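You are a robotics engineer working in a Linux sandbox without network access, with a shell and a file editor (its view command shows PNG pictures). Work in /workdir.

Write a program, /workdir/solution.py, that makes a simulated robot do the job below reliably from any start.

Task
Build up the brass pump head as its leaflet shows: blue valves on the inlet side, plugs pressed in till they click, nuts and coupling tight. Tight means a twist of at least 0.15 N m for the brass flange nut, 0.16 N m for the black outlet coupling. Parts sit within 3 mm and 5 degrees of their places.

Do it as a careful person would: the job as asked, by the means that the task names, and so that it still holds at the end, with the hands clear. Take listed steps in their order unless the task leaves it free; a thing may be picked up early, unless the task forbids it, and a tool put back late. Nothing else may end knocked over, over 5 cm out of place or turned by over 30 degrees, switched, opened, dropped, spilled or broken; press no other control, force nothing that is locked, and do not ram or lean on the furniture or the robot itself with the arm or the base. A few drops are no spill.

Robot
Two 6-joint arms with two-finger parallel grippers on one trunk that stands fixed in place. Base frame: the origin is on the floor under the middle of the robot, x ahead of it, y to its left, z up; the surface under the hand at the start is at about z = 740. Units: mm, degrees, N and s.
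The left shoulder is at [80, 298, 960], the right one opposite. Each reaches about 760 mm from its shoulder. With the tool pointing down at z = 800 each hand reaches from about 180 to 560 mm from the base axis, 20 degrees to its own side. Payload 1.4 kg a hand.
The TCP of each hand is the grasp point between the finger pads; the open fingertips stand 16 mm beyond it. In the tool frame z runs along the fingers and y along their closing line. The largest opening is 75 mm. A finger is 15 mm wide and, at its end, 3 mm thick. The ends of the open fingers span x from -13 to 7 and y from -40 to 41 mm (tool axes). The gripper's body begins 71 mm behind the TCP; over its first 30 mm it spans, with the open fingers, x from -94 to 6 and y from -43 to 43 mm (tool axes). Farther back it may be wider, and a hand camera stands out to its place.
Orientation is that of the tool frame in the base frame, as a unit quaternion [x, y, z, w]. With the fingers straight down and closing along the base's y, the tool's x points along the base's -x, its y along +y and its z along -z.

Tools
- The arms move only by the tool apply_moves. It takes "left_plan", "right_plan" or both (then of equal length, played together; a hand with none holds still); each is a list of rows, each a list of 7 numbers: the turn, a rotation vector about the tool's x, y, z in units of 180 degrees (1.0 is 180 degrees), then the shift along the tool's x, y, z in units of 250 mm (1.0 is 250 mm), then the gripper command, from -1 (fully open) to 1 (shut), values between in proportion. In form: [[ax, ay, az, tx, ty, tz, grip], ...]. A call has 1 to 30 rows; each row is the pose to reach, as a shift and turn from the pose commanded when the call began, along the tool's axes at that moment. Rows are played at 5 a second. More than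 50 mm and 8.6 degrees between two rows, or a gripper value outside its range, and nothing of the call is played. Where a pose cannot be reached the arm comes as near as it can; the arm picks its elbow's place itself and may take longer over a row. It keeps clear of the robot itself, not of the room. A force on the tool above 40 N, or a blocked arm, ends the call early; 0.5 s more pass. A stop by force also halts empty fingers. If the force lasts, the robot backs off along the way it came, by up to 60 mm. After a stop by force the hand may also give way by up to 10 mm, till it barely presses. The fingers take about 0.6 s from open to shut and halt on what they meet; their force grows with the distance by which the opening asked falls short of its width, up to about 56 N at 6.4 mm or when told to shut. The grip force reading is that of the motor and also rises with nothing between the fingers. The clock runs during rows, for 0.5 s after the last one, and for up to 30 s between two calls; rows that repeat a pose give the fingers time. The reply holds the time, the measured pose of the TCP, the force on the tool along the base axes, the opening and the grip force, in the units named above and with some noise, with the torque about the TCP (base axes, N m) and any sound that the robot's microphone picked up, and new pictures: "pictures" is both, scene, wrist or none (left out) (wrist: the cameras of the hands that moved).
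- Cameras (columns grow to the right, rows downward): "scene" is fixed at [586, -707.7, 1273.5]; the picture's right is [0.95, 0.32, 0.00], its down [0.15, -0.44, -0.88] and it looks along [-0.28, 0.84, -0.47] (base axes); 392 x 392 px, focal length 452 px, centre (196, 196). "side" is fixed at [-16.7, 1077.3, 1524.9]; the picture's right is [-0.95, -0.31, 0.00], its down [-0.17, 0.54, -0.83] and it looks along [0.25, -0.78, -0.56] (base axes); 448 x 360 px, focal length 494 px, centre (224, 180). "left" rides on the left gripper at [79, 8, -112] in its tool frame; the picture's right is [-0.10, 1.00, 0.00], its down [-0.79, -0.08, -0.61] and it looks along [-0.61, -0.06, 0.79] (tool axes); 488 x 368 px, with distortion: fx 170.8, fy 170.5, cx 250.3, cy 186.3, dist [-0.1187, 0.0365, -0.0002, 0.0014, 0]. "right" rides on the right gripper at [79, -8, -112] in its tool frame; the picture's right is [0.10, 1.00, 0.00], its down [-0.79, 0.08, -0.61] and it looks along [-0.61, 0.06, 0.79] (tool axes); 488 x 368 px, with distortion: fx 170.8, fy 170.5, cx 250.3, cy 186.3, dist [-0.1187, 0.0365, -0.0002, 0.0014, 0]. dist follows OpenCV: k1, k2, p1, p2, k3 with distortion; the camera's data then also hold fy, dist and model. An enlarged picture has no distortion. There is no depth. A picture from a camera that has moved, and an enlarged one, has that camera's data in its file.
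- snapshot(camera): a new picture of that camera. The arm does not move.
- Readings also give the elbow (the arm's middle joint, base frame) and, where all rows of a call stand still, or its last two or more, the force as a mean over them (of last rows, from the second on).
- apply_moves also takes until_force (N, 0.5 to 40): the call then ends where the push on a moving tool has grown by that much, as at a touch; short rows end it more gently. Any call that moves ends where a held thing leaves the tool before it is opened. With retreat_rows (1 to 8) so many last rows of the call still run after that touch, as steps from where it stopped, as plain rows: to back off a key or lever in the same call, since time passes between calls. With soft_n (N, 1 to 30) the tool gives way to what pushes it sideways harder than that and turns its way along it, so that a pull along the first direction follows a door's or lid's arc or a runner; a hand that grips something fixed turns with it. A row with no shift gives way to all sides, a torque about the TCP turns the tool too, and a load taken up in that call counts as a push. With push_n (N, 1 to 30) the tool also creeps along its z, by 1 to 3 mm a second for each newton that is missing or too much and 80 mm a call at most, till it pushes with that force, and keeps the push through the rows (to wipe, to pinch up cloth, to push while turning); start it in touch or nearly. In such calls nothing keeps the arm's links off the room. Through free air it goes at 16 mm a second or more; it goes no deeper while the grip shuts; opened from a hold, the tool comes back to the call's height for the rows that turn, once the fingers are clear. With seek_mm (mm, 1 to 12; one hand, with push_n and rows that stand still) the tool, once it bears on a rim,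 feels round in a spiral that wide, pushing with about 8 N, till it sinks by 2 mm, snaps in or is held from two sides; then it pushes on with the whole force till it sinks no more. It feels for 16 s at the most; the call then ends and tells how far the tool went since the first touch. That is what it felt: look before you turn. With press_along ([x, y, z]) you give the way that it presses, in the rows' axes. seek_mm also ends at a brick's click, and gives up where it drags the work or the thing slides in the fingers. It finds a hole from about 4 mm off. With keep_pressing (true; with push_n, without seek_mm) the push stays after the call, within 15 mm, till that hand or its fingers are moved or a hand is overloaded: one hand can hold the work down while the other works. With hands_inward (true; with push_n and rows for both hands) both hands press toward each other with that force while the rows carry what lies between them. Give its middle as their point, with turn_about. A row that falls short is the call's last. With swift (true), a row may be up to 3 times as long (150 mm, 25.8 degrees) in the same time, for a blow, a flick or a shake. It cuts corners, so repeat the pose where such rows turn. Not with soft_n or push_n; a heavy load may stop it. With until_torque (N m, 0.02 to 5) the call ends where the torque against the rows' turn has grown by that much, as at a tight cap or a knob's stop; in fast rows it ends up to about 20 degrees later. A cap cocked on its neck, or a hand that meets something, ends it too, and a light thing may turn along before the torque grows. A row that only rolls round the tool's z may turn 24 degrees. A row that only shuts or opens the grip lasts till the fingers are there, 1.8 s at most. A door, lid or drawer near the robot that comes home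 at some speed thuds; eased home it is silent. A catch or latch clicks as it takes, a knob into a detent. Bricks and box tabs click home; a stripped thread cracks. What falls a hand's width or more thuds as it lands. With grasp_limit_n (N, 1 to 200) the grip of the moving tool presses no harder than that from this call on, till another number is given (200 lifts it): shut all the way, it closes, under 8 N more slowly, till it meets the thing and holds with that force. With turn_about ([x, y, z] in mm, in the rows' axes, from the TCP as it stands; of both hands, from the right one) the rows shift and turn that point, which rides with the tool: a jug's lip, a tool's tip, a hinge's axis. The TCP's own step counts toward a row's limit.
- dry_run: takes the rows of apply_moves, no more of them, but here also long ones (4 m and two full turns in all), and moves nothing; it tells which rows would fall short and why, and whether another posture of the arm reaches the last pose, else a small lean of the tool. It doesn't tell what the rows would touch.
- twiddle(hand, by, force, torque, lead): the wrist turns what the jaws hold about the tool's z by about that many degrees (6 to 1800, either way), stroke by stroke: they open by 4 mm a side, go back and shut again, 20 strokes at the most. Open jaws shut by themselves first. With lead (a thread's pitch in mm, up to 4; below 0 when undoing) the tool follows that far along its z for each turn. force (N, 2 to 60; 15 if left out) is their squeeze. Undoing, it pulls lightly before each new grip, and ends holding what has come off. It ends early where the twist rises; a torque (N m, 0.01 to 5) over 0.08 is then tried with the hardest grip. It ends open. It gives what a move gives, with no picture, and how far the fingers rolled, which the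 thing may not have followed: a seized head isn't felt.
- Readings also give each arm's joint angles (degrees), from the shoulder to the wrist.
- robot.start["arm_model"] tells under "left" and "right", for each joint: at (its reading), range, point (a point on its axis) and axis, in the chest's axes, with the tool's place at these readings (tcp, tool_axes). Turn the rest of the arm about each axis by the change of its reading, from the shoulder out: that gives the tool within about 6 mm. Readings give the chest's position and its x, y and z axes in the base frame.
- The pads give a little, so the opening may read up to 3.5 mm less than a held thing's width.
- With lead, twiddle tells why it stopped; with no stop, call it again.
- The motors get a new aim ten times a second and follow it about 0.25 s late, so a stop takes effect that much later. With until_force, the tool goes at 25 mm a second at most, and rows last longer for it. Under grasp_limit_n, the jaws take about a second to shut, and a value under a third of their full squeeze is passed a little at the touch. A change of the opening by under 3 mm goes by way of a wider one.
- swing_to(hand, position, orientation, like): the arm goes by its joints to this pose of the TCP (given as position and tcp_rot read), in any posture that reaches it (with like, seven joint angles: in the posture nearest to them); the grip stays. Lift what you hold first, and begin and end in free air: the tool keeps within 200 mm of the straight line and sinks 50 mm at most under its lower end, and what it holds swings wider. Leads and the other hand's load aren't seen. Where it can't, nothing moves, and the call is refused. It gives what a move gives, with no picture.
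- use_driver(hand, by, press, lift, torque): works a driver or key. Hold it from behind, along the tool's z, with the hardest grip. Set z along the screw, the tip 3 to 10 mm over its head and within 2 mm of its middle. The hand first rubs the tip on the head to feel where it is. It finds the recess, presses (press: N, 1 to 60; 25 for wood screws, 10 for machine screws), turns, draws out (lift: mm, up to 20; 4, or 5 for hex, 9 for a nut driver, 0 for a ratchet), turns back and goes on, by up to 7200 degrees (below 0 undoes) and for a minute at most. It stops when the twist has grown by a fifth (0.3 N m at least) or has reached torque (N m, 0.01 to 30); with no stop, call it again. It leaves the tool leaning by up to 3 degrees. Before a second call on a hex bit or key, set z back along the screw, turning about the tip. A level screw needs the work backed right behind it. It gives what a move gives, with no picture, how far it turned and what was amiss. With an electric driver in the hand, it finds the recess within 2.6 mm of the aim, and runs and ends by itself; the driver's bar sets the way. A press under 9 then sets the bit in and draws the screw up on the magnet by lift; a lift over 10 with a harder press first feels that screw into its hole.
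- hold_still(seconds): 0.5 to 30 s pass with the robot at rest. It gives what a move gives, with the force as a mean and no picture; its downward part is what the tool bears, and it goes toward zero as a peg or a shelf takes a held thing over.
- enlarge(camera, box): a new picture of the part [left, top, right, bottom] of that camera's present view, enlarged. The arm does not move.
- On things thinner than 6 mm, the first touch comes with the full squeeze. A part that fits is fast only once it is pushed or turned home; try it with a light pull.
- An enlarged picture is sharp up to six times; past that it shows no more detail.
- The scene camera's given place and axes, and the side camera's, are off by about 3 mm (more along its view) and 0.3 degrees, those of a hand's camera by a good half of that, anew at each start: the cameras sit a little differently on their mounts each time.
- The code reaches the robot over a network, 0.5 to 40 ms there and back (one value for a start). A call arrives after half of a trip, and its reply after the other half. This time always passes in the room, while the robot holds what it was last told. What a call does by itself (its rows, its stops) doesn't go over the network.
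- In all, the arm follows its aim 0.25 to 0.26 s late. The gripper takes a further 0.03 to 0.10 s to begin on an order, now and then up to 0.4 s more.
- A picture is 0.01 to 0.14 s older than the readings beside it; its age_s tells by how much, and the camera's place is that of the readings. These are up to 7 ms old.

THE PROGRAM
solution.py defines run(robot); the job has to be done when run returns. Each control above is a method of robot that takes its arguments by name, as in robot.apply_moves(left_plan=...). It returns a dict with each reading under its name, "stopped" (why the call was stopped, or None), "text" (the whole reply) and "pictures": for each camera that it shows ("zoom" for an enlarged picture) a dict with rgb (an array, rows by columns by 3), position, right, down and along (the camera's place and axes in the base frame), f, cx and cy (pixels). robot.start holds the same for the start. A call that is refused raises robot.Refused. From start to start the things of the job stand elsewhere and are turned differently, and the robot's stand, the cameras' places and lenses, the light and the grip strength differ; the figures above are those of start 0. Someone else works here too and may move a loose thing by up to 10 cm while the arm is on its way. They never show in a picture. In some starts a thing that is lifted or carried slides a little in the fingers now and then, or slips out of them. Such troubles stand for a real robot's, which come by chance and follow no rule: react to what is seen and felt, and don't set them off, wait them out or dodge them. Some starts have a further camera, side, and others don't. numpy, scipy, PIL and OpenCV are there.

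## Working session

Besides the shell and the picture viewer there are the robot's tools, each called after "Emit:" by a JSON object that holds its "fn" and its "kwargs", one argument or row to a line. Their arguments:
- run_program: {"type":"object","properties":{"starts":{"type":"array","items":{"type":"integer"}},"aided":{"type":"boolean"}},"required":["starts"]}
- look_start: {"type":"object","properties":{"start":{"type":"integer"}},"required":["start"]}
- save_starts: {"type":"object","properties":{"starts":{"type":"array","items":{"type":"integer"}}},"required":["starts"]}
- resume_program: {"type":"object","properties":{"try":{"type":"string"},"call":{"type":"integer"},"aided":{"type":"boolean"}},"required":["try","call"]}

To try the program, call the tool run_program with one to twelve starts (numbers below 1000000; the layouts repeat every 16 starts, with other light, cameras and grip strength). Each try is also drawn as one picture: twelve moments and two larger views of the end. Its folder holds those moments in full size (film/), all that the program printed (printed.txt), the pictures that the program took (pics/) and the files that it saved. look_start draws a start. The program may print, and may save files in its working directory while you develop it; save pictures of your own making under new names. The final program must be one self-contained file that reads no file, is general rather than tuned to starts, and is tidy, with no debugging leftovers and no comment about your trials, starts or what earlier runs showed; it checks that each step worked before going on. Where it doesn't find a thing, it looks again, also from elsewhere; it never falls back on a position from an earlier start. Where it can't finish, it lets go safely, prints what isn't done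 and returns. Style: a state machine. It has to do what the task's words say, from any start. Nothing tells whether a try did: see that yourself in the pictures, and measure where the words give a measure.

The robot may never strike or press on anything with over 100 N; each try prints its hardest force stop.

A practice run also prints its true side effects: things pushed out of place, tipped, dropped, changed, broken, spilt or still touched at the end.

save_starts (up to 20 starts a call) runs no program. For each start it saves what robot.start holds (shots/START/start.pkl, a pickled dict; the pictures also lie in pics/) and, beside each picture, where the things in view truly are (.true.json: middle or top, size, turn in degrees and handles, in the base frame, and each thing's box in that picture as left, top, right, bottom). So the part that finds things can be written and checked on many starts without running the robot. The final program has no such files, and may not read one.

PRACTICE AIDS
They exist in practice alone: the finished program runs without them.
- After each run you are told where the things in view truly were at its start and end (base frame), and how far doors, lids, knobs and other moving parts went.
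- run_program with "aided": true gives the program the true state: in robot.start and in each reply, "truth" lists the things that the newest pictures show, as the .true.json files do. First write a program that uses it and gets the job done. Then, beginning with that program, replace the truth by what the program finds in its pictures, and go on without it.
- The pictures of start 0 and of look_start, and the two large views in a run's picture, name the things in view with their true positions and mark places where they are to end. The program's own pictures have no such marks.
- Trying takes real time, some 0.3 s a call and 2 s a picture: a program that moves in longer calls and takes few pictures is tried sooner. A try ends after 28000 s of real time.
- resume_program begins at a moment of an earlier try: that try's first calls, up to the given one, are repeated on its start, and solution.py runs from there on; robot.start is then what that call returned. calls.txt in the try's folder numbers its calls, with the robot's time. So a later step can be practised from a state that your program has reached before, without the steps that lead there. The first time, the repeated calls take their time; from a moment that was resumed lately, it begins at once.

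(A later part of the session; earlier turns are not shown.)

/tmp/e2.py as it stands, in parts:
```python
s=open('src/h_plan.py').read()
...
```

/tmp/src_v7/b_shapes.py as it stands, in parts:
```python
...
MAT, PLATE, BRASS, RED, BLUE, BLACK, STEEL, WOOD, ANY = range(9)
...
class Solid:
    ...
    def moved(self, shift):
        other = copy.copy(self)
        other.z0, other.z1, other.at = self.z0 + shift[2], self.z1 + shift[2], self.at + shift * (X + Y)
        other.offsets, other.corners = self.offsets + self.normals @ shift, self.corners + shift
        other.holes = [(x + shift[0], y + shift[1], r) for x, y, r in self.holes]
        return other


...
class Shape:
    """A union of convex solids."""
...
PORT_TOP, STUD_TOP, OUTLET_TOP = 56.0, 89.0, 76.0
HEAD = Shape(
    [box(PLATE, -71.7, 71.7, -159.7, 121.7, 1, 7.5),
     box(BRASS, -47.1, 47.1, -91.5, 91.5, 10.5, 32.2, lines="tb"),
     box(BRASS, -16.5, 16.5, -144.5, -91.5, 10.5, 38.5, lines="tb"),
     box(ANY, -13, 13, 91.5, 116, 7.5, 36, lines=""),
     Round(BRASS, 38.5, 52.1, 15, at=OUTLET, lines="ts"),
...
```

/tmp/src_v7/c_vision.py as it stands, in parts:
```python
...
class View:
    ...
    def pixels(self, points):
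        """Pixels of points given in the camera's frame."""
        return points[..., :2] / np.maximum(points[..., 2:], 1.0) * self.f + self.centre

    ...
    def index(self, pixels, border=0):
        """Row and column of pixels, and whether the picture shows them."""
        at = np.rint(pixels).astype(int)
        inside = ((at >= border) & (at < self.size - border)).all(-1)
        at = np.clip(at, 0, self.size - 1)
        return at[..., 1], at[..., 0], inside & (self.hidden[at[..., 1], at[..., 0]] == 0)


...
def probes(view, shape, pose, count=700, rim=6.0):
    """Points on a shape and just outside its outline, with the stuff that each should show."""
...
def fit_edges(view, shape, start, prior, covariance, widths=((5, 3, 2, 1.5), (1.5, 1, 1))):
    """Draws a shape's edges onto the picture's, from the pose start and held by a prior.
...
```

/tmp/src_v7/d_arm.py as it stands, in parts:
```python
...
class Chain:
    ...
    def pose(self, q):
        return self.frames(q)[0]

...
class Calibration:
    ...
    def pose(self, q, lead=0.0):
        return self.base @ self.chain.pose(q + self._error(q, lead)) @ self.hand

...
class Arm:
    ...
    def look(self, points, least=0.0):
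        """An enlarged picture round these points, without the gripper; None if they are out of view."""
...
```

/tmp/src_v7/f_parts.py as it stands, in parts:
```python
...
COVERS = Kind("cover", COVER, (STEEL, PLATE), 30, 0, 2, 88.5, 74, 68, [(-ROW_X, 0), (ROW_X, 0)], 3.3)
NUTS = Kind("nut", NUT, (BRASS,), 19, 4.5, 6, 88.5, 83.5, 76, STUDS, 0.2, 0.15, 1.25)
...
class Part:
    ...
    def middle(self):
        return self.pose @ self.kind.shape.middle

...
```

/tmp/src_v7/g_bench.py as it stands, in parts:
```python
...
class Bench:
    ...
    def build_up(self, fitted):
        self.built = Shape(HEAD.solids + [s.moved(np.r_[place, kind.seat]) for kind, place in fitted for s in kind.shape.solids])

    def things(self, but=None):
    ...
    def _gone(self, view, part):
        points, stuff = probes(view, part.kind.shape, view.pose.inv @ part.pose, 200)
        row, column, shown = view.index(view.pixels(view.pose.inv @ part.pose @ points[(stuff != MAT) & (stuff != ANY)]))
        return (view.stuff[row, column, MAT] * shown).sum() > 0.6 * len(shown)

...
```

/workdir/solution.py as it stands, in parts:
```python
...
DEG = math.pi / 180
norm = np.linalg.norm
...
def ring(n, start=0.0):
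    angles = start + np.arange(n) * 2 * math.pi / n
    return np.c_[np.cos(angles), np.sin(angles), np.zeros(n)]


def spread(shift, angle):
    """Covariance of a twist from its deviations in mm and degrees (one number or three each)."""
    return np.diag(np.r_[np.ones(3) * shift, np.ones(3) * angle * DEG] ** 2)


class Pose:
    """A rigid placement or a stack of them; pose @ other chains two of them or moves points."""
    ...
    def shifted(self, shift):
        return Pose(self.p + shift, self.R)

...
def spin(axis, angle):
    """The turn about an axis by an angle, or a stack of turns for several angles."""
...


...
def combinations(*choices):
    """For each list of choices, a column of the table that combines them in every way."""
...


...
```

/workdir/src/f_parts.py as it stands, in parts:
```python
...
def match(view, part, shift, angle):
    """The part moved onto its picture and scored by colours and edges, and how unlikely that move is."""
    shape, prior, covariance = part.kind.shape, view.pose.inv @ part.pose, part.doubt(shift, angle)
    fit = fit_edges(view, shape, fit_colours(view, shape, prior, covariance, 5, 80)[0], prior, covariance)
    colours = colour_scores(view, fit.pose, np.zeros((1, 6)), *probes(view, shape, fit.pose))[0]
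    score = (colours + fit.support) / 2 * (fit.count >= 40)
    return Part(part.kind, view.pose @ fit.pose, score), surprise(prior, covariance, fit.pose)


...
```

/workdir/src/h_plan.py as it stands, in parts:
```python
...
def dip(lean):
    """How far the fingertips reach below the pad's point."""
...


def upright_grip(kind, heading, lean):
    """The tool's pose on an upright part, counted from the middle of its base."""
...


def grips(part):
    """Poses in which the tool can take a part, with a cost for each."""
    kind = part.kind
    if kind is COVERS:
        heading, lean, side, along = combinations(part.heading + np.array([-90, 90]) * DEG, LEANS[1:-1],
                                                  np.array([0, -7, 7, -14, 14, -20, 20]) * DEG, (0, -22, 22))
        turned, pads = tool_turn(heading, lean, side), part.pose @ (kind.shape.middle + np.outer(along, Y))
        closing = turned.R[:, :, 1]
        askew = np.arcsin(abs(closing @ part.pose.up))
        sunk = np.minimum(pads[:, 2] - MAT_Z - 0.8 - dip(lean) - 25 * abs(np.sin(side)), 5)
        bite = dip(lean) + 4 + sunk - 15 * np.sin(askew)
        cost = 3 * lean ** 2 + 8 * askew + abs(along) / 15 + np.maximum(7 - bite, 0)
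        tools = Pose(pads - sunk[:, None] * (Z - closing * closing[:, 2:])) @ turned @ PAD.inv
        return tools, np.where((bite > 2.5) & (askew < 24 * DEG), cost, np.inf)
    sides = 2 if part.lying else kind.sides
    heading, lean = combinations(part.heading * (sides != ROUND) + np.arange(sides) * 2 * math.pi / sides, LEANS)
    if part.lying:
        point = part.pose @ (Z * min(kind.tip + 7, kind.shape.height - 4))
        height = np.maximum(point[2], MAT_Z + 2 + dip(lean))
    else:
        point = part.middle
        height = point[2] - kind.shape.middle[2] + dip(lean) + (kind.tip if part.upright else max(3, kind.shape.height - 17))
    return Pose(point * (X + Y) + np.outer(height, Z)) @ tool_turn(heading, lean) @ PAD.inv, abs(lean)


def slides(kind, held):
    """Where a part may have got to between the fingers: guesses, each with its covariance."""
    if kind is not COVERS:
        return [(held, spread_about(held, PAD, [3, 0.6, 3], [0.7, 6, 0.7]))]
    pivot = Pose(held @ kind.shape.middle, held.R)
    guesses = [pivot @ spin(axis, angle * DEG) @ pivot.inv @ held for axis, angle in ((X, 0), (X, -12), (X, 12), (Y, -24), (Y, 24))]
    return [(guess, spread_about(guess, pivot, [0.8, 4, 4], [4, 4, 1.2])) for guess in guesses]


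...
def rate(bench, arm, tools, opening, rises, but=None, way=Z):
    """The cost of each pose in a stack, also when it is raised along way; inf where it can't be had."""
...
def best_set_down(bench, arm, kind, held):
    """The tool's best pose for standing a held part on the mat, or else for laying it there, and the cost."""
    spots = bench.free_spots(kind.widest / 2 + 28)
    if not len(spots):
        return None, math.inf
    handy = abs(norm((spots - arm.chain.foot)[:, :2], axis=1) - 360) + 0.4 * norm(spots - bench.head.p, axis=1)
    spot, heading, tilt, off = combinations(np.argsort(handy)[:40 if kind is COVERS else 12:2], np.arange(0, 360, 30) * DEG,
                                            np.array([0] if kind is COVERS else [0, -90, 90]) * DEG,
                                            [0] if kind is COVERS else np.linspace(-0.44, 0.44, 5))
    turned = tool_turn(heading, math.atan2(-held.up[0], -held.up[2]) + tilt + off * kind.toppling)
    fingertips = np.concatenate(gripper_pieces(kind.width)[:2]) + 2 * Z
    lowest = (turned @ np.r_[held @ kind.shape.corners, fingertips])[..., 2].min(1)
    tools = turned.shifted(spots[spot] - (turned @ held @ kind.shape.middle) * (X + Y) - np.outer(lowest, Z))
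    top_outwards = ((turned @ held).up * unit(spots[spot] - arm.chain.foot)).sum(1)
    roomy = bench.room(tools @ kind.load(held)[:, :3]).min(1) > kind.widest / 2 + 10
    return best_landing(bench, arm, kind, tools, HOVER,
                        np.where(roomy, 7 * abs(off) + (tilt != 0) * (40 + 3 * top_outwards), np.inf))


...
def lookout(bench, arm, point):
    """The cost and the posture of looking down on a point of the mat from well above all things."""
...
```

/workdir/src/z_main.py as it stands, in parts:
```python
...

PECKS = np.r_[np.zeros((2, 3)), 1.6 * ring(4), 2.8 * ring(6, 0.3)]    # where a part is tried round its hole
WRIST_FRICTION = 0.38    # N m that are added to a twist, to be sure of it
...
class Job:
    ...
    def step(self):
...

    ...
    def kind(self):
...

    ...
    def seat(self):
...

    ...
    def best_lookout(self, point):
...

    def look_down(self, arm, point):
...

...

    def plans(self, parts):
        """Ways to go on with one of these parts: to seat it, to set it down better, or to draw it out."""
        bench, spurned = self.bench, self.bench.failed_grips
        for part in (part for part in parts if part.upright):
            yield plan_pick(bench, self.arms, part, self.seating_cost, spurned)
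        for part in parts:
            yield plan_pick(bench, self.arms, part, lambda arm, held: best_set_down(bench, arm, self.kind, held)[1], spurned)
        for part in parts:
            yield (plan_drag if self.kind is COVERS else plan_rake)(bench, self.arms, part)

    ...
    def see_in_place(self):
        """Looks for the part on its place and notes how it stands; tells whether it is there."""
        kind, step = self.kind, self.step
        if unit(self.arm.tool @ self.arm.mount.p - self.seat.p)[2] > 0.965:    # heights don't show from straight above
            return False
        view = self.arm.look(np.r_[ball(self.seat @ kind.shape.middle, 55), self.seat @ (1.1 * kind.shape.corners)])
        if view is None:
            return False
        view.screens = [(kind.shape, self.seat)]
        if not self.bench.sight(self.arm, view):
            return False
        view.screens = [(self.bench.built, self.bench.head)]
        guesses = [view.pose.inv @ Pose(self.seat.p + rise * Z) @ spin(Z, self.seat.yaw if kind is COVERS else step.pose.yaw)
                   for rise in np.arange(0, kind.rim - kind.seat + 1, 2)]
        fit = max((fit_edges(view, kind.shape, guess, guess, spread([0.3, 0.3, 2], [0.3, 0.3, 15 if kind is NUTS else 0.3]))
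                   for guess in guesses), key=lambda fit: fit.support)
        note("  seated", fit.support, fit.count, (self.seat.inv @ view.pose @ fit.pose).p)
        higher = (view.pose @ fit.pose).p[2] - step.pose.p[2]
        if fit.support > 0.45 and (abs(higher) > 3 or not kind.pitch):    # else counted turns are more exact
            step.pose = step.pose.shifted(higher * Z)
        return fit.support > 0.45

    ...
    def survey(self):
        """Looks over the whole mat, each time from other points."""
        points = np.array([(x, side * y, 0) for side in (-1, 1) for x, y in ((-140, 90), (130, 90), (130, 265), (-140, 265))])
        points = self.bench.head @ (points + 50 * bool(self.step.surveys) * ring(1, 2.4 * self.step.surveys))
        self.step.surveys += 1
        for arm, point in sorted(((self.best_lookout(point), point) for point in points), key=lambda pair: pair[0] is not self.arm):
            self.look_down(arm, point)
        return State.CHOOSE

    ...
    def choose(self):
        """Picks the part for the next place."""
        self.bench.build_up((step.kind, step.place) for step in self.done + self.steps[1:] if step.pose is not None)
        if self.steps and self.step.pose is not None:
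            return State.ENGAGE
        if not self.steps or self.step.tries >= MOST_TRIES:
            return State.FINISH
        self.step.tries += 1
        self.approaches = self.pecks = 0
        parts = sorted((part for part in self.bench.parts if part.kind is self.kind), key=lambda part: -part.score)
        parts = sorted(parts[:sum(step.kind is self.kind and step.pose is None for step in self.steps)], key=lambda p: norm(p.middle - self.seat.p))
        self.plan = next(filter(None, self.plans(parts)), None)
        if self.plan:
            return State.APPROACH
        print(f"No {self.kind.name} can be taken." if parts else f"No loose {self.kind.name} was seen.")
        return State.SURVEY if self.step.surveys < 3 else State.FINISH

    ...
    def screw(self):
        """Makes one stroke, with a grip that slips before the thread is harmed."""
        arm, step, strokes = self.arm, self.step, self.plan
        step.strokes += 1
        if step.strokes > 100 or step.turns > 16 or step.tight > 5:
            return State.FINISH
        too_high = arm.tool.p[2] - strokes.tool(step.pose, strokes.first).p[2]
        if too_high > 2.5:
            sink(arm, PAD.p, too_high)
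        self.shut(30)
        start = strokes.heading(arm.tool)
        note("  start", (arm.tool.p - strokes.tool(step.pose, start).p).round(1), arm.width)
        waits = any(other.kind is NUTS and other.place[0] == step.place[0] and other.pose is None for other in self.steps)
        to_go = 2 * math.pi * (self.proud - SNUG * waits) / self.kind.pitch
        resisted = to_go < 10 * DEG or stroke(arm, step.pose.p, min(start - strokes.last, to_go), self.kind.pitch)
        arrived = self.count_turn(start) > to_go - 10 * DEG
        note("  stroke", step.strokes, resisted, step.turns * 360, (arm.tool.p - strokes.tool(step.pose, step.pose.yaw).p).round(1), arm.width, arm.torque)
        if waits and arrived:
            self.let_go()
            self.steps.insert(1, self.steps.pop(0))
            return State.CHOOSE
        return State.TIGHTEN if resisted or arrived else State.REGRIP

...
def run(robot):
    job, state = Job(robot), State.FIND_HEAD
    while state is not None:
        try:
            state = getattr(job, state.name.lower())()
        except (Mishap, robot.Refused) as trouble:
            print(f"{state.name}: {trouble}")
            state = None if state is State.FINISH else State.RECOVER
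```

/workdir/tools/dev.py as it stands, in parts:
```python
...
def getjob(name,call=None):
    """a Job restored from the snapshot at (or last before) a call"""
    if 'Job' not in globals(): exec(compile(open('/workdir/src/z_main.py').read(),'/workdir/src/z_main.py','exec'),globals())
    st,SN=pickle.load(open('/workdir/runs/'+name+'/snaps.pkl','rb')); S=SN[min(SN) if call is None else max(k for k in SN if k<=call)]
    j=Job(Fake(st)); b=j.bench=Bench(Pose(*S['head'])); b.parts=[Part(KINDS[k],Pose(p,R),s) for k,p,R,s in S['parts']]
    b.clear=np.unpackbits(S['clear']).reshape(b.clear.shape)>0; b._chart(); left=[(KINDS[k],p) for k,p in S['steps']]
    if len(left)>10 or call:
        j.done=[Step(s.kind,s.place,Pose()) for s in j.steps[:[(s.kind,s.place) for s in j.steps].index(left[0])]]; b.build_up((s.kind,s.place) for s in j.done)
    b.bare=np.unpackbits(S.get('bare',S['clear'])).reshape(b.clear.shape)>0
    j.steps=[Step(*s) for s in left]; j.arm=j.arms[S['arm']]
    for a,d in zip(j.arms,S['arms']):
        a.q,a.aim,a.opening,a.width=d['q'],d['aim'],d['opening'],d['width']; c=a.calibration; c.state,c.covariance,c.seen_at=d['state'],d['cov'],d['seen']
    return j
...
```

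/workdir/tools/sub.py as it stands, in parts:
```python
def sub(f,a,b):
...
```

```bash
cd /workdir && sed -n 115,170p src/c_vision.py; sed -n 140,196p src/b_shapes.py; cat sub.py 2>/dev/null || find . -name "sub.py"; cat /tmp/tidy.py
```

```text
    pose: Pose
    information: np.ndarray
    pull: np.ndarray
    support: float
    count: int


def probes(view, shape, pose, count=700, rim=6.0):
    """Points on a shape and just outside its outline, with the stuff that each should show."""
    eye = pose.inv.p
    ahead = unit(shape.middle - eye)
    across = np.linalg.svd(ahead[None])[2][1:]
    to_corners = shape.corners - eye
    flat = np.clip(to_corners @ across.T / np.maximum(to_corners @ ahead, 1.0)[:, None], -1.5, 1.5)
    depth = norm(shape.middle - eye)
    middle, size, angle = cv2.minAreaRect(flat.astype(np.float32))
    size = np.array(size) + 2 * rim / depth
    step = math.sqrt(size.prod() / count)
    grid = np.stack(np.meshgrid(*(np.linspace(-s / 2, s / 2, round(s / step)) for s in size)), -1)
    rays = unit(ahead + (grid.reshape(-1, 2) @ turn(Z * angle * DEG)[:2, :2].T + middle) @ across)
    distance, stuff = shape.cast(eye, rays)
    return eye + rays * np.where(np.isfinite(distance), distance, depth)[:, None], stuff


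def colour_scores(view, pose, twists, points, stuff):
    """For each twist of the pose, how well the probes show their stuffs, from -1 to 1."""
    moved = points @ (pose.R @ turn(twists[:, 3:])).transpose(0, 2, 1) + (pose @ twists[:, :3])[:, None]
    row, column, shown = view.index(view.pixels(moved))
    outside = stuff == MAT
    main = np.bincount(stuff[~outside], minlength=ANY)[:ANY].argmax()
    suits = np.where(outside, view.stuff[row, column, MAT] - view.stuff[row, column, main],
                     2 * view.stuff[row, column, stuff] - 1) * shown
    inside = ~outside & (stuff != ANY)
    return suits @ (0.6 * inside / max(inside.sum(), 1) + 0.4 * outside / max(outside.sum(), 1))


def fit_colours(view, shape, pose, covariance, rounds=7, samples=160):
    """Searches round a pose for the one whose colours suit best; gives it with its score."""
    random = np.random.default_rng(0)
    scale = np.linalg.cholesky(covariance)
    mean, root, best = np.zeros(6), np.eye(6), np.zeros(6)
    for k in range(rounds):
        if k in (0, rounds // 2):
            points, stuff = probes(view, shape, pose.twisted(scale @ mean))
        tries = np.r_[[best, mean], mean + random.standard_normal((samples * (1 if k else 3), 6)) @ root.T]
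        scores = colour_scores(view, pose, tries @ scale.T, points, stuff)
        order = np.argsort(0.002 * (tries ** 2).sum(1) - scores)
        elite = tries[order[:samples // 8]]
        best, mean = elite[0], elite.mean(0)
        root = np.linalg.cholesky(1.2 * np.cov(elite.T) + 0.1 * root @ root.T)
    return pose.twisted(scale @ mean), scores[order[0]]


def visible_edges(view, shape, pose):
    """Edge points that the picture should show, their normals in it, and the stuff on each side."""
    eye = pose.inv.p

# The head's frame lies on the mat under the middle of the six ports, with x from the inlet row to
# the outlet row and the threaded outlet towards -y.
ROW_X, PORT_Y, STUD_Y = 27.0, 43.0, 76.0
PORTS = [(x, y) for x in (-ROW_X, ROW_X) for y in (-PORT_Y, 0.0, PORT_Y)]
STUDS = [(x, y) for x in (-ROW_X, ROW_X) for y in (-STUD_Y, STUD_Y)]
OUTLET = (0.0, -128.0)
PORT_TOP, STUD_TOP, OUTLET_TOP = 56.0, 89.0, 76.0
HEAD = Shape(
    [box(PLATE, -71.7, 71.7, -159.7, 121.7, 1, 7.5),
     box(BRASS, -47.1, 47.1, -91.5, 91.5, 10.5, 32.2, lines="tb"),
     box(BRASS, -16.5, 16.5, -144.5, -91.5, 10.5, 38.5, lines="tb"),
     box(ANY, -13, 13, 91.5, 116, 7.5, 36, lines=""),
     Round(BRASS, 38.5, 52.1, 15, at=OUTLET, lines="ts"),
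     Round(BRASS, 52.1, 75.3, 11.8, at=OUTLET, lines="ts", holes=[(*OUTLET, 8.2)])]
    + [box(ANY, x - 3, x + 3, -64, 64, 12, 34, lines="") for x in (-45, 45)]
    + [Round(BRASS, 32.2, 47, 20.5, 17.4, at=at, lines="") for at in PORTS]
    + [Round(BRASS, 47, 55.3, 16.4, at=at, lines="ts", holes=[(*at, 11.4)]) for at in PORTS]
    + [Round(BRASS, 32.2, 48.1, 9.9, at=at, lines="ts") for at in STUDS]
    + [Round(STEEL, 48.1, 88.3, 3.75, at=at, lines="ts") for at in STUDS]
    + [box(BLACK, x - 11, x + 11, y - 8, y + 8, 7.5, 17, lines="") for x in (-56, 56) for y in (-75, 75)]
    + [Round(STEEL, 17, 20.75, 5.6, at=(x, y), lines="t") for x in (-59, 59) for y in (-75, 75)]
    + [Round(STEEL, 7.5, 12.3, 5.6, at=(x, y), lines="t") for x in (-61, 61) for y in (-149, 111)])


def valve_shape(colour):
    return Shape([Round(ANY, 0, 2.6, 11, lines=""), Round(BLACK, 2.6, 4.9, 11, lines="tb"),
                  Round(ANY, 4.9, 6.2, 11, lines=""), Round(colour, 6.2, 10, 11),
                  Round(colour, 10, 29.3, 7, lines="ts")])


BLUE_VALVE, RED_VALVE = valve_shape(BLUE), valve_shape(RED)
PLUG = Shape([Round(ANY, 0, 2.4, 11, lines="b"), Round(BLACK, 2.4, 4.7, 11, lines="tb"),
              Round(ANY, 4.7, 8, 11, lines=""), Round(ANY, 8, 19, 14, lines="bs"),
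              Round(STEEL, 19, 19.6, 14, lines="t")])
NUT = Shape([Round(BRASS, 0.2, 1.8, 11.5, lines="tb"), Prism(BRASS, 1.8, 12.5, ring(6) * 11, lines="s"),
             Round(BRASS, 12.5, 14, 9.5, lines="t", holes=[(0, 0, 4.2)])])
JETTER = Shape([Round(BRASS, 0, 4, 4.5, 7.9, lines="b"), Round(ANY, 4, 7, 7.9, lines=""),
                Round(BRASS, 7, 8.8, 7.9, lines="t"), Round(BRASS, 8.8, 13, 6.3, lines=""),
                Round(BRASS, 13, 25, 7.9, lines="ts"),
                Round(BRASS, 25, 26, 7.9, 6.7, lines="", holes=[(0, 0, 3.2)])])
COUPLING = Shape([Round(BLACK, 0, 26, 18.2), Round(BRASS, 26, 33, 8, lines=""),
                  Round(ANY, 33, 49, 5.8, lines="ts"),
                  Round(STEEL, 49, 50, 5.8, 5, lines="", holes=[(0, 0, 2.7)])])
COVER = Shape([box(BLACK, -15, 15, -90, 90, 0, 8, holes=[(0, y, 5) for y in (-STUD_Y, STUD_Y)])])

# One finger in the tool's frame as two convex pieces; y counts outwards from its pad.
TIP = 16.0
FINGER = [np.array([(x, y, z) for z, x0, x1, thick in levels for x in (x0, x1) for y in (0, thick)], float)
          for levels in ([(TIP, -7, 7, 3), (-14, -36, 7, 8)],
                         [(-14, -36, 7, 8), (-55, -85, 8, 22), (-72, -96, 8, 24)])]
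PALM = np.array([(x, y, z) for x in (-96, 8) for y in (-46, 46) for z in (-62, -200)], float)


def gripper_pieces(width):
    """Corners of the gripper's convex pieces in the tool's frame."""
    return [(piece + Y * width / 2) * [1, side, 1] for piece in FINGER for side in (-1, 1)] + [PALM]
./tools/sub.py
import ast,re,collections
t=open('/workdir/solution.py').read(); tree=ast.parse(t)
words=collections.Counter()
for n in ast.walk(tree):
    if isinstance(n,ast.Name) and isinstance(n.ctx,ast.Load): words[n.id]+=1
    if isinstance(n,ast.Attribute) and isinstance(n.ctx,ast.Load): words[n.attr]+=1
defs=[]
for n in ast.walk(tree):
    if isinstance(n,(ast.FunctionDef,ast.ClassDef)): defs.append(n.name)
    if isinstance(n,ast.Name) and isinstance(n.ctx,ast.Store): defs.append(n.id)
    if isinstance(n,ast.Attribute) and isinstance(n.ctx,ast.Store): defs.append(n.attr)
    if isinstance(n,ast.alias): defs.append(n.asname or n.name)
print('unused',sorted({d for d in defs if not words[d] and not words[d.upper()] and not d.startswith('__')}))
for f in ast.walk(tree):
    if isinstance(f,ast.FunctionDef):
        st={n.id for n in ast.walk(f) if isinstance(n,ast.Name) and isinstance(n.ctx,ast.Store)}|{a.arg for a in f.args.args}
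        ld={n.id for n in ast.walk(f) if isinstance(n,ast.Name) and isinstance(n.ctx,ast.Load)}
        if st-ld-{'_','self'}: print(f.name,st-ld)
print('long',[(i+1,len(l)) for i,l in enumerate(t.split('\n')) if len(l)>120])
print(re.findall(r'.*(?:note\(|peek\(|open\(|trial|debug|\bstarts?\b.*#).*',t))
```

```bash
cd /workdir && cp -r src /tmp/src_v8 && cat > /tmp/ed8.py <<'EOF'
from sub import *
sub('src/b_shapes.py', "PORT_TOP, STUD_TOP, OUTLET_TOP = 56.0, 89.0, 76.0\n", "")
sub('src/c_vision.py', "def probes(view, shape, pose,", "def probes(shape, pose,")
sub('src/c_vision.py', "probes(view, shape, pose.twisted", "probes(shape, pose.twisted")
sub('src/f_parts.py', "probes(view, shape, fit.pose)", "probes(shape, fit.pose)")
sub('src/g_bench.py', """        points, stuff = probes(view, part.kind.shape, view.pose.inv @ part.pose, 200)
        row, column, shown = view.index(view.pixels(view.pose.inv @ part.pose @ points[(stuff != MAT) & (stuff != ANY)]))
""", """        pose = view.pose.inv @ part.pose
        points, stuff = probes(part.kind.shape, pose, 200)
        row, column, shown = view.index(view.pixels(pose @ points[(stuff != MAT) & (stuff != ANY)]))
""")
sub('src/g_bench.py', """        self.built = Shape(HEAD.solids + [s.moved(np.r_[place, kind.seat]) for kind, place in fitted for s in kind.shape.solids])
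""", """        added = [solid.moved(np.r_[place, kind.seat]) for kind, place in fitted for solid in kind.shape.solids]
        self.built = Shape(HEAD.solids + added)
""")
sub('src/h_plan.py', """        point = part.middle
        height = point[2] - kind.shape.middle[2] + dip(lean) + (kind.tip if part.upright else max(3, kind.shape.height - 17))
""", """        point, tip = part.middle, kind.tip if part.upright else max(3, kind.shape.height - 17)
        height = point[2] - kind.shape.middle[2] + dip(lean) + tip
""")
sub('src/h_plan.py', """    guesses = [pivot @ spin(axis, angle * DEG) @ pivot.inv @ held for axis, angle in ((X, 0), (X, -12), (X, 12), (Y, -24), (Y, 24))]
""", """    guesses = [pivot @ spin(axis, angle * DEG) @ pivot.inv @ held
               for axis, angle in ((X, 0), (X, -12), (X, 12), (Y, -24), (Y, 24))]
""")
sub('src/h_plan.py', """    spot, heading, tilt, off = combinations(np.argsort(handy)[:40 if kind is COVERS else 12:2], np.arange(0, 360, 30) * DEG,
""", """    spot, heading, tilt, off = combinations(np.argsort(handy)[:40 if kind is COVERS else 12:2],
                                            np.arange(0, 360, 30) * DEG,
""")
f='src/z_main.py'
sub(f, """    def plans(self, parts):""", """    def set_down_cost(self, arm, held):
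        return best_set_down(self.bench, arm, self.kind, held)[1]

    def plans(self, parts):""")
sub(f, "lambda arm, held: best_set_down(bench, arm, self.kind, held)[1], spurned)", "self.set_down_cost, spurned)")
sub(f, """        guesses = [view.pose.inv @ Pose(self.seat.p + rise * Z) @ spin(Z, self.seat.yaw if kind is COVERS else step.pose.yaw)
                   for rise in np.arange(0, kind.rim - kind.seat + 1, 2)]
        fit = max((fit_edges(view, kind.shape, guess, guess, spread([0.3, 0.3, 2], [0.3, 0.3, 15 if kind is NUTS else 0.3]))
                   for guess in guesses), key=lambda fit: fit.support)
""", """        lowest = Pose(self.seat.p) @ spin(Z, self.seat.yaw if kind is COVERS else step.pose.yaw)
        guesses = [view.pose.inv @ lowest.shifted(rise * Z) for rise in np.arange(0, kind.rim - kind.seat + 1, 2)]
        doubt = spread([0.3, 0.3, 2], [0.3, 0.3, 15 if kind is NUTS else 0.3])
        fit = max((fit_edges(view, kind.shape, guess, guess, doubt) for guess in guesses), key=lambda fit: fit.support)
""")
sub(f, """        points = np.array([(x, side * y, 0) for side in (-1, 1) for x, y in ((-140, 90), (130, 90), (130, 265), (-140, 265))])
        points = self.bench.head @ (points + 50 * bool(self.step.surveys) * ring(1, 2.4 * self.step.surveys))
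        self.step.surveys += 1
        for arm, point in sorted(((self.best_lookout(point), point) for point in points), key=lambda pair: pair[0] is not self.arm):
""", """        points = self.bench.head @ (SURVEY_POINTS + 50 * bool(self.step.surveys) * ring(1, 2.4 * self.step.surveys))
        self.step.surveys += 1
        looks = [(self.best_lookout(point), point) for point in points]
        for arm, point in sorted(looks, key=lambda look: look[0] is not self.arm):
""")
sub(f, """PECKS = np.r_""", """SURVEY_POINTS = np.array([(x, side * y, 0) for side in (-1, 1)
                          for x, y in ((-140, 90), (130, 90), (130, 265), (-140, 265))])    # round the head
PECKS = np.r_""")
sub(f, """        parts = sorted(parts[:sum(step.kind is self.kind and step.pose is None for step in self.steps)], key=lambda p: norm(p.middle - self.seat.p))
""", """        needed = sum(step.kind is self.kind and step.pose is None for step in self.steps)
        parts = sorted(parts[:needed], key=lambda part: norm(part.middle - self.seat.p))
""")
sub(f, """        waits = any(other.kind is NUTS and other.place[0] == step.place[0] and other.pose is None for other in self.steps)
""", """        waits = any(other.kind is NUTS and other.place[0] == step.place[0] and other.pose is None
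                    for other in self.steps)
""")
EOF
./py /tmp/ed8.py && python3 tools/build.py final && python3 /tmp/tidy.py; wc solution.py; cat src/d_arm.py
```

```text
built ['final'] 2111
unused ['_', 'run']
edges {'eye'}
long [(1400, 124), (1449, 121), (1823, 127)]
[]
  2111  12637 101398 solution.py
# ----------------------------------------------------------------------------------------------
# The arms. Their joints are: azimuth, shoulder, elbow, wrist pitch, wrist side and roll.
# ----------------------------------------------------------------------------------------------

AZIMUTH, SHOULDER, ELBOW, PITCH, SIDE, ROLL = range(6)
AXES = (Z, Y, Y, Y, X, Z)
LINKS = np.array([(20, 0, 0), (0, 0, 264), (-60, 0, 245), (0, 0, 74), (0, 0, 0), (44, 0, 166.3)])
LOWEST = np.array([-140, -85, 24, -87, -80, -117]) * DEG
HIGHEST = np.array([140, 115, 172, 87, 80, 117]) * DEG
FRICTION = np.array([0.3, 0.27, 0.3, 0.6, 0.7, 0.8]) * DEG     # how far an aim must lead its joint,
LOAD_FRICTION = np.array([0, 0.27, 0.22, 0.6, 0.4, 0]) * DEG   # and more for each 100 mm of lever
BALANCE = np.array([0, -0.2, -0.1, -0.1, 0, 0]) * DEG          # the lead at which a joint is at ease
STIFFNESS = np.array([80, 80, 80, 10, 10, 10]) * 1000.0        # N mm for each radian of lead
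SIDE_READING = np.array([0, 0, 0, 0, 90, 0])                   # what a straight wrist reads
OPEN = 75.0


class Mishap(Exception):
    """A step didn't go as it should."""


class Chain:
    """An arm's nominal kinematics, for one set of joint angles or a stack of them."""

    def __init__(self, foot):
        self.foot = np.asarray(foot, float)

    def frames(self, q):
        """The tool's pose, and each joint's axis with a point on it."""
        frame, axes, points = Pose(self.foot), [], []
        for angle, axis, link in zip(np.moveaxis(q, -1, 0), AXES, LINKS):
            frame = frame @ spin(axis, angle)
            axes.append(frame.R @ axis)
            points.append(frame.p)
            frame = frame @ Pose(link)
        return frame, np.stack(axes, -2), np.stack(points, -2)

    def pose(self, q):
        return self.frames(q)[0]

    def jacobian(self, q, point=(0, 0, 0)):
        """How a point of the tool moves and the tool turns with each joint, in the base's axes."""
        tool, axes, points = self.frames(q)
        return np.r_[np.cross(axes, tool @ point - points).T, axes.T]

    def levers(self, q, point=(-20, 0, -100)):
        """The lever about each joint of the hand's weight, or one at another point, in units of 100 mm."""
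        tool, axes, points = self.frames(q)
        return (np.cross(Z, (tool @ point)[..., None, :] - points) * axes).sum(-1) / 100

    def give(self, q, point, force):
        """How far the joints give under a weight at a point of the tool."""
        return 100 * self.levers(q, point) * force / STIFFNESS

    def friction(self, q):
        return FRICTION + LOAD_FRICTION * abs(self.levers(q))

    def joints(self, tool):
        """The angles that give a pose; where it is too far, the elbow's is below its range."""
        wrist = tool @ -LINKS[ROLL] - self.foot
        azimuth = np.arctan2(wrist[..., 1], wrist[..., 0])
        R = spin(Z, -azimuth).R @ tool.R
        pitch = np.arctan2(R[..., 0, 2], R[..., 2, 2]) % (2 * math.pi)
        out = norm(wrist[..., :2], axis=-1) - LINKS[AZIMUTH, 0] - LINKS[PITCH, 2] * np.sin(pitch)
        up = wrist[..., 2] - LINKS[PITCH, 2] * np.cos(pitch)
        upper, fore = norm(LINKS[SHOULDER]), norm(LINKS[ELBOW])
        bend = np.arccos(np.clip((out ** 2 + up ** 2 - upper ** 2 - fore ** 2) / (2 * upper * fore), -1, 1))
        shoulder = np.arctan2(out, up) - np.arctan2(fore * np.sin(bend), upper + fore * np.cos(bend))
        elbow = bend - math.atan2(LINKS[ELBOW, 0], LINKS[ELBOW, 2])
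        return np.stack([azimuth, shoulder, elbow, pitch - shoulder - elbow,
                         -np.arcsin(np.clip(R[..., 1, 2], -1, 1)), np.arctan2(R[..., 1, 0], R[..., 1, 1])], -1)


def slack(q):
    """How far joint angles are inside their ranges."""
    return np.minimum(q - LOWEST, HIGHEST - q).min(-1)


class Calibration:
    """What lies between an arm's readings and its hand's true pose, learned by a Kalman filter.

    The state's rows are the joints' offsets, play and sag, a twist of the arm's foot, one of the
    hand, and a remainder that holds only near the posture in which it was seen.
    """

    def __init__(self, chain):
        self.chain, self.seen_at = chain, np.zeros(6)
        self.state = np.zeros((6, 6))
        self.state[1] = np.array([-0.19, -0.11, -0.03, -0.09, -0.15, -0.15]) * DEG
        self.state[2] = np.array([0, 0.07, 0, 0.7, 0.4, 0.35]) * DEG
        self.remainder = spread(0.7, 0.2)
        self.covariance = np.diag(np.r_[
            (np.array([0.7, 0.7, 0.7, 2, 2, 3] + [0.03] * 6 + [0.01, 0.1, 0.1, 0.2, 0.2, 0.5]) * DEG) ** 2,
            np.diag(spread([7, 7, 3], 0.5)), np.diag(spread(2, 0.4)), np.diag(self.remainder)])

    def _causes(self, q, lead):
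        return np.array([np.ones_like(q), np.clip(lead / self.chain.friction(q), -1, 1), self.chain.levers(q)])

    def _error(self, q, lead):
        return np.einsum("c...j,cj->...j", self._causes(q, lead), self.state[:3])

    @property
    def base(self):
        return Pose(self.chain.foot).twisted(self.state[3]) @ Pose(-self.chain.foot)

    @property
    def hand(self):
        return Pose().twisted(self.state[4] + self.state[5])

    def pose(self, q, lead=0.0):
        return self.base @ self.chain.pose(q + self._error(q, lead)) @ self.hand

    def joints(self, tool):
        q = self.chain.joints(self.base.inv @ tool @ self.hand.inv)
        return q - self._error(q, 0.0)

    def _jacobian(self, q, lead):
        tool = self.chain.pose(q)
        by_joint = np.kron(np.eye(2), tool.R.T) @ self.chain.jacobian(q)
        return np.hstack([by_joint * cause for cause in self._causes(q, lead)]
                         + [(tool.inv @ Pose(self.chain.foot)).adjoint, np.eye(6), np.eye(6)])

    def doubt(self, q, lead):
        """Moves the filter on to this posture and gives the covariance of the hand's twist."""
        keep = math.exp(-norm(q - self.seen_at) / (25 * DEG) - 0.03)
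        self.seen_at = q
        self.state[5] *= keep
        self.covariance[30:] *= keep
        self.covariance[:, 30:] *= keep
        self.covariance[30:, 30:] += (1 - keep ** 2) * self.remainder
        jacobian = self._jacobian(q, lead)
        return jacobian @ self.covariance @ jacobian.T

    def learn(self, q, lead, tool, information, pull):
        """Takes in a sighting of the hand at the pose tool."""
        jacobian = self._jacobian(q, lead)
        self.covariance = np.linalg.inv(np.linalg.inv(self.covariance) + jacobian.T @ information @ jacobian)
        change = self.covariance @ jacobian.T @ (information @ self.pose(q, lead).twist_to(tool) + pull)
        self.state += change.reshape(6, 6)


def row_counts(poses):
    """How many rows each step along a stack of poses takes at full speed."""
    steps = poses[:-1].twist_to(poses[1:])
    return np.maximum(norm(steps[:, :3], axis=1) / 48, norm(steps[:, 3:], axis=1) / (8.3 * DEG))


class Arm:
    """One arm with its gripper and camera. q holds its read joint angles, aim the commanded ones."""

    def __init__(self, robot, side):
        self.robot, self.side = robot, side
        model = robot.start["arm_model"][side]
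        mirror = model["axis"][0][2]
        self.signs = np.array([mirror, 1, 1, 1, mirror, mirror])
        self.chain = Chain(np.r_[model["point"][0][:2], 0] + np.round(robot.start["chest position"]))
        self.calibration = Calibration(self.chain)
        self.lens = robot.start["pictures"][side]
        self.tint = mat_hue(hues(self.lens["rgb"]))
        self.aim = self._angles(model["at"])
        self.mount = self.chain.pose(self.aim).inv @ camera_pose(self.lens)
        self.opening, self.weight, self.heard = OPEN, 0.0, ""
        self.rest = np.array([math.copysign(50, self.chain.foot[1]), 0, 100, 75, 0, 0]) * DEG
        self._take(robot.start)

    def _angles(self, reading):
        return (np.delete(reading, 2) - SIDE_READING) * self.signs * DEG

    def _take(self, reply):
        q = self._angles(reply[self.side + "_joint angles"])
        jacobian = self.chain.jacobian(q)[:3]
        miss = reply[self.side + "_position"] - self.chain.pose(q).p
        self.q = q + jacobian.T @ np.linalg.solve(jacobian @ jacobian.T + 200 ** 2 * np.eye(3), miss)
        self.width, self.squeeze = reply[self.side + "_width"], reply[self.side + "_finger_force"]
        self.force = np.array(reply[self.side + "_wrist_force"])
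        self.torque = np.array(reply[self.side + "_ft_torque"])
        self.heard += str(reply.get("heard", ""))

    @property
    def tool(self):
        return self.calibration.pose(self.q, self.aim - self.q)

    @property
    def resting(self):
        return abs(self.q - self.rest).max() < 5 * DEG

    @property
    def clicked(self):
        return "snap" in self.heard or "click" in self.heard

    @property
    def friction(self):
        return self.chain.friction(self.q)

    def balanced(self, q):
        """The aims that keep the joints at ease at these angles, with what the hand carries."""
        return q + BALANCE - self.chain.give(q, (0, 0, TIP - 10), self.weight)

    @property
    def lead(self):
        return self.aim - self.balanced(self.q)

    def play(self, aims, opening=None, **options):
        """Sends the joints' aims as rows; tells whether a stop on torque ended them."""
        self.opening = self.opening if opening is None else opening
        aims = np.r_[[self.aim], aims]
        counts = np.ceil(1.02 * row_counts(self.chain.pose(aims)) + 1e-6).astype(int)
        aims = np.concatenate([np.linspace(a, b, n + 1)[1:] for a, b, n in zip(aims, aims[1:], counts)])
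        for part in np.array_split(aims, math.ceil(len(aims) / 30)):
            steps = self.chain.pose(self.aim).twist_to(self.chain.pose(part))
            rows = np.c_[steps[:, 3:] / math.pi, steps[:, :3] / 250, np.full(len(part), 1 - 2 * self.opening / OPEN)]
            reply = self.robot.apply_moves(**{self.side + "_plan": rows.tolist()}, **options)
            self._take(reply)
            self.aim = part[-1]
            if reply["stopped"] or "short by" in reply["text"]:
                self.aim = self.balanced(self.q)
                self.anchor()
            if not reply["stopped"] and abs(self.aim - part[-1]).max() > 5 * DEG:
                raise Mishap(f"the {self.side} arm didn't get there")
            if reply["stopped"] and "torque" not in reply["stopped"]:
                raise Mishap(f"the {self.side} arm was stopped: {reply['stopped']}")
            if reply["stopped"]:
                return True
        return False

    def anchor(self):
        """Sets the aim outright, for rows count from it and a stop leaves it unknown."""
        tool = self.chain.pose(self.aim)
        reading = np.insert(self.aim * self.signs / DEG + SIDE_READING, 2, 0)
        try:
            self._take(self.robot.swing_to(hand=self.side, position=tool.p.tolist(), like=reading.tolist(),
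                                           orientation=Rotation.from_matrix(tool.R).as_quat().tolist()))
        except self.robot.Refused:
            self.aim = self.q

    @property
    def eased(self):
        """An aim close to the present one at which no joint is about to slip."""
        return self.balanced(self.q) + np.clip(self.lead, -0.4 * self.friction, 0.4 * self.friction)

    def bearing_down(self, q, point, force):
        """The aim at which a point of the tool presses down with a force."""
        return q + BALANCE + self.chain.give(q, point, force) + self.chain.friction(q) * (np.arange(6) == SHOULDER)

    def follow(self, path, speed=0.9, rest=0):
        """Moves along joint angles, with each aim leading its joint by as much as friction needs."""
        path = np.r_[[self.q], path]
        along = np.r_[0, np.cumsum(row_counts(self.chain.pose(path)) + 1e-9)]
        count = math.ceil(along[-1] / speed) + 2
        pace = np.minimum(np.minimum(np.arange(count, 0, -1), np.arange(count) + 1), 3)
        stops = np.cumsum(pace) / pace.sum() * along[-1]
        at, way, aims = self.q, np.zeros(6), []
        for q in np.transpose([np.interp(stops, along, angles) for angles in path.T]):
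            moves = ((q - at) * way > 0) | (abs(q - at) > 0.1 * DEG)
            at, way = np.where(moves, q, at), np.where(moves, np.sign(q - at), way)
            aims.append(self.balanced(at) + self.chain.friction(at) * way)
        self.play(aims + aims[-1:] * rest)

    def glide(self, tool, speed=0.3, rest=0):
        """Moves the tool straight to a pose, or as far towards it as the joints allow."""
        path = self.calibration.joints(self.tool.twisted(np.outer(np.linspace(0, 1, 9)[1:], self.tool.twist_to(tool))))
        path = path[np.minimum.accumulate(slack(path)) > 1 * DEG]
        if len(path):
            self.follow(path, speed, rest)

    def grip(self, opening, limit=200):
        """Moves the fingers, and waits till they are there or squeeze something."""
        self.weight = 0.0
        if abs(self.lead).max() > 2 * DEG:
            self.play([self.eased])
        for _ in range(3):
            self.play([self.eased], opening, grasp_limit_n=limit)
            if abs(self.width - opening) < 3 or (not opening and self.squeeze > 18):
                break

    def look(self, points, least=0.0):
        """An enlarged picture round these points, without the gripper; None if they are out of view."""
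        box = picture_box(self.lens, (self.tool @ self.mount).inv @ points, least)
        if box is None:
            return None
        picture = self.robot.enlarge(camera=self.side, box=box)["pictures"]["zoom"]
        self.q = self.chain.joints(camera_pose(picture) @ self.mount.inv)
        to_camera = self.mount.inv.adjoint
        doubt = to_camera @ self.calibration.doubt(self.q, self.aim - self.q) @ to_camera.T
        view = View(picture, self.tint, self.tool @ self.mount, doubt)
        for piece in gripper_pieces(self.width + (7 if self.opening < self.width - 3 else 0)):
            view.hide(self.mount.inv @ piece, 2.0)
        return view

    def learn(self, view, fit, place):
        """Refines the calibration by the fit of a thing whose place is known."""
        to_thing = (self.mount @ fit.pose).inv.adjoint
        self.calibration.learn(self.q, self.aim - self.q, place @ (self.mount @ fit.pose).inv,
                               to_thing.T @ fit.information @ to_thing, -to_thing.T @ fit.pull)
        view.pose = self.tool @ self.mount
```

```bash
cd /workdir && sed -n '1400p;1449p;1823p' solution.py; grep -n "def edges" -A8 src/b_shapes.py | head -60; cat src/i_skills.py
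```

```text
            level, slipped = (rate(bench, arm, tools[best].shifted(-drop * Z), 0, along[::2], part, way) for drop in (0, 8))
    tools = upright_grip(kind, heading + lean, lean).shifted(bench.seat(kind, place).p + (kind.rim - kind.seat + 32) * Z)
        self.look_down(self.arm if math.isfinite(lookout(self.bench, self.arm, point)[0]) else self.best_lookout(point), point)
35:    def edges(self, eye, step):
36-        if "t" in self.lines:
37-            yield circle_samples(self.at + self.z1 * Z, self.r1, step)
38-        if "b" in self.lines:
39-            yield circle_samples(self.at + self.z0 * Z, self.r0, step)
40-        to_eye = eye - self.at
41-        cosine = (self.r0 - self.slope * (eye[2] - self.z0)) / (norm(to_eye[:2]) + 1e-9)
42-        if "s" in self.lines and abs(cosine) < 1:
43-            for sign in (-1, 1):
--
61:    def edges(self, eye, step):
62-        for a, b in zip(self.at, np.roll(self.at, -1, 0)):
63-            if "t" in self.lines:
64-                yield line_samples(a + self.z1 * Z, b + self.z1 * Z, step)
65-            if "b" in self.lines:
66-                yield line_samples(a + self.z0 * Z, b + self.z0 * Z, step)
67-            if "s" in self.lines:
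68-                yield line_samples(a + self.z0 * Z, a + self.z1 * Z, step)
69-
--
100:    def edges(self, eye, step):
101-        """Points on the sharp edges and on the outline as seen from eye, with their tangents."""
102-        found = [e for s in self.solids for e in s.edges(eye, step)]
103-        found += [circle_samples(np.array([x, y, s.z1]), r, step * 0.7)
104-                  for s in self.solids for x, y, r in s.holes]
105-        return tuple(np.concatenate(column) for column in zip(*found))
106-
107-    def cast(self, eye, rays):
108-        """Distance and stuff of the first hit of each unit ray; inf and MAT where there is none."""
# ----------------------------------------------------------------------------------------------
# Fine work with soft, sticky joints
# ----------------------------------------------------------------------------------------------


def landing_error(arm, held, goal, span):
    """By how much a held part would miss its goal if the shoulder alone lowered it.

    Gives the miss in x, in y and by its heading at the distance span, and how it changes with each joint.
    """
    part = arm.tool @ held
    jacobian = arm.chain.jacobian(arm.q, held.p)
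    sinking = np.eye(3) - np.outer(jacobian[:3, SHOULDER], Z) / jacobian[2, SHOULDER]
    return (np.r_[(sinking @ (part.p - goal.p))[:2], span * wrap(part.yaw - goal.yaw, math.pi)],
            np.r_[(sinking @ jacobian[:3])[:2], span * jacobian[5:]])


def trim(arm, held, goal, span, tolerance):
    """Steers a held part over its goal with the wrist; tells whether it got near.

    A joint that has come to rest jumps when it is nudged, so each one backs off and comes up anew.
    """
    joints = np.array([PITCH, SIDE, ROLL] if span else [PITCH, SIDE])
    lead = np.where(abs(arm.lead) > 0.45 * arm.friction, arm.lead, 0.8 * arm.friction)
    for turns_left in range(5, -1, -1):
        miss, change = landing_error(arm, held, goal, span)
        note("  trim", miss, np.degrees(arm.lead))
        if norm(miss) < tolerance or not turns_left or abs(lead[joints]).max() > 3 * DEG:
            break
        step = np.zeros(6)
        step[joints] = -np.linalg.lstsq(change[:, joints], miss, rcond=None)[0]
        moved = abs(step) * norm(change, axis=0) > 0.5 * tolerance
        aim = np.where(moved, arm.balanced(arm.q + step) + lead, arm.eased)
        back = moved * (2 * lead + np.sign(lead) * (abs(step) + 1.0 * DEG))
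        arm.play(aim - np.outer([1, 1, 0.3, 0.15, 0, 0], back))
        lead = np.where(moved, arm.lead, lead)
    return norm(miss) < 3


def sink(arm, point, depth):
    """Lowers a point of the tool by the shoulder alone, while friction holds the other joints."""
    start = arm.eased
    start[SHOULDER] = (arm.balanced(arm.q) + arm.friction)[SHOULDER]
    end = start.copy()
    end[SHOULDER] -= depth / arm.chain.jacobian(arm.q, point)[2, SHOULDER]
    arm.play(start + np.outer([0, 0.3, 0.6, 0.85, 1, 1], end - start))


def press(arm, point, most):
    """Presses down ever harder with a point of the tool, up to a force; tells whether something clicked."""
    for force in range(4, most + 1, 3):
        if not arm.clicked:
            with suppress(Mishap):    # far out, the robot takes this for a blocked arm
                arm.play(np.linspace(arm.aim, arm.bearing_down(arm.q, point, force), 4)[1:])
            note("  press", force, (arm.tool @ point)[2] - MAT_Z, arm.heard)
    arm.play(np.linspace(arm.aim, arm.eased, 4)[1:])
    return arm.clicked


def bearing_along(arm, tools, point, force):
    """The aims that take the tool through a stack of poses while a point of it presses down."""
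    path = arm.calibration.joints(tools)
    ways = np.clip(np.gradient(path, axis=0) / (0.15 * DEG), -1, 1) * (np.arange(6) != SHOULDER)
    return arm.bearing_down(path, point, force) + arm.chain.friction(path) * ways


def sway(arm, point, way):
    """Bears down lightly with a point of the tool, and urges it to and fro."""
    shifts = np.outer(np.r_[np.linspace(0, 12, 7), np.linspace(8, -10, 7), 0], way)
    arm.play(bearing_along(arm, arm.tool.shifted(shifts), point, 2))


def turned_about(tool, pivot, angle):
    """The tool turned clockwise about the upright through pivot."""
    return Pose(pivot) @ spin(Z, -angle) @ Pose(-pivot) @ tool


def stroke(arm, pivot, angle, pitch):
    """Screws on what the fingers hold by an angle, bearing down lightly; tells whether it resisted."""
    angles = np.linspace(0, angle, max(math.ceil(angle / (7.5 * DEG)), 1) + 1)
    tools = turned_about(arm.tool, pivot, angles).shifted(np.outer(-angles * pitch / (2 * math.pi), Z))
    aims = bearing_along(arm, tools, arm.tool.inv @ pivot, 1.5)
    return any(arm.play(part, until_torque=0.3) or arm.torque[2] > 0.27
               for part in np.array_split(aims, math.ceil(len(aims) / 14)))


def wrench(arm, pivot, angle, torque):
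    """Turns what the fingers hold in small steps, by an angle at most; tells whether it came to bear this torque."""
    lead = 3 * DEG
    for _ in range(80):
        before = arm.tool
        arm.play([arm.calibration.joints(turned_about(before, pivot, lead)) + BALANCE] * 2)
        note("  TW", angle / DEG, lead / DEG, arm.width, arm.torque[2], arm.tool.p[2] - pivot[2])
        angle += (arm.tool @ before.inv).yaw
        lead = min(lead + 0.5 * DEG, 5 * DEG)
        if arm.torque[2] >= torque or angle < 0:
            break
    return arm.torque[2] >= torque
```

```bash
cd /workdir && cat > /tmp/ed9.py <<'EOF'
from sub import *
sub('src/h_plan.py', """            level, slipped = (rate(bench, arm, tools[best].shifted(-drop * Z), 0, along[::2], part, way) for drop in (0, 8))
""", """            level, slipped = (rate(bench, arm, tools[best].shifted(-drop * Z), 0, along[::2], part, way)
                              for drop in (0, 8))
""")
sub('src/h_plan.py', """    tools = upright_grip(kind, heading + lean, lean).shifted(bench.seat(kind, place).p + (kind.rim - kind.seat + 32) * Z)
""", """    above = bench.seat(kind, place).p + (kind.rim - kind.seat + 32) * Z
    tools = upright_grip(kind, heading + lean, lean).shifted(above)
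""")
f='src/z_main.py'
sub(f, """        self.look_down(self.arm if math.isfinite(lookout(self.bench, self.arm, point)[0]) else self.best_lookout(point), point)
""", """        at_hand = math.isfinite(lookout(self.bench, self.arm, point)[0])
        self.look_down(self.arm if at_hand else self.best_lookout(point), point)
""")
sub(f, "except (Mishap, robot.Refused) as trouble:", "except (Mishap, robot.Refused, ValueError) as trouble:")
EOF
./py /tmp/ed9.py && python3 tools/build.py final && python3 /tmp/tidy.py; python3 -m py_compile solution.py; head -40 solution.py; cat tools/build.py
```

```text
built ['final'] 2114
unused ['_', 'run']
edges {'eye'}
long []
[]
import copy
import math
from contextlib import suppress
from dataclasses import dataclass
from enum import Enum, auto

import cv2
import numpy as np
from scipy.spatial.transform import Rotation

# ----------------------------------------------------------------------------------------------
# Geometry. Lengths are in mm; a twist is a shift and a rotation vector (radians).
# ----------------------------------------------------------------------------------------------

X, Y, Z = np.eye(3)
DEG = math.pi / 180
norm = np.linalg.norm


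def unit(v):
    return v / (norm(v, axis=-1, keepdims=True) + 1e-12)


def turn(rotvec):
    return Rotation.from_rotvec(rotvec).as_matrix()


def rotvec(R):
    return Rotation.from_matrix(R).as_rotvec()


def skew(v):
    return np.array([[0, -v[2], v[1]], [v[2], 0, -v[0]], [-v[1], v[0], 0]])


def wrap(angle, period=2 * math.pi):
    return (angle + period / 2) % period - period / 2


def ring(n, start=0.0):
"""python3 tools/build.py [final] [exp/foo.py] [RUN:CALL to resume from a snapshot]  -> solution.py   (final strips note()/peek() statements)"""
import sys,glob,pickle,zlib,base64,ast
args=sys.argv[1:]; final='final' in args
files=sorted(glob.glob('/workdir/src/[a-z]_*.py'))+[a for a in args if a.endswith('.py')]
text='\n\n\n'.join(open(f).read().strip('\n') for f in files)+'\n'
if final:
    drop=set()
    for n in ast.walk(ast.parse(text)):
        if isinstance(n,ast.Expr) and isinstance(n.value,ast.Call) and getattr(n.value.func,'id','') in('note','peek'): drop|=set(range(n.lineno,n.end_lineno+1))
    text=''.join(l for k,l in enumerate(text.splitlines(True),1) if k not in drop)
else:
    res='None'
    for a in args:
        if ':' in a:
            r,c=a.split(':'); st,S=pickle.load(open(glob.glob(f'/workdir/runs/{r}*')[0]+'/snaps.pkl','rb'))
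            res='pickle.loads(zlib.decompress(base64.b64decode(%r)))'%base64.b64encode(zlib.compress(pickle.dumps(dict(S[int(c)],start=st))))
    text+='\n\n'+open('/workdir/tools/hook.py').read()+'RESUME='+res+'\n'
open('/workdir/solution.py','w').write(text); compile(text,'solution.py','exec'); print('built',args,text.count('\n'))
```

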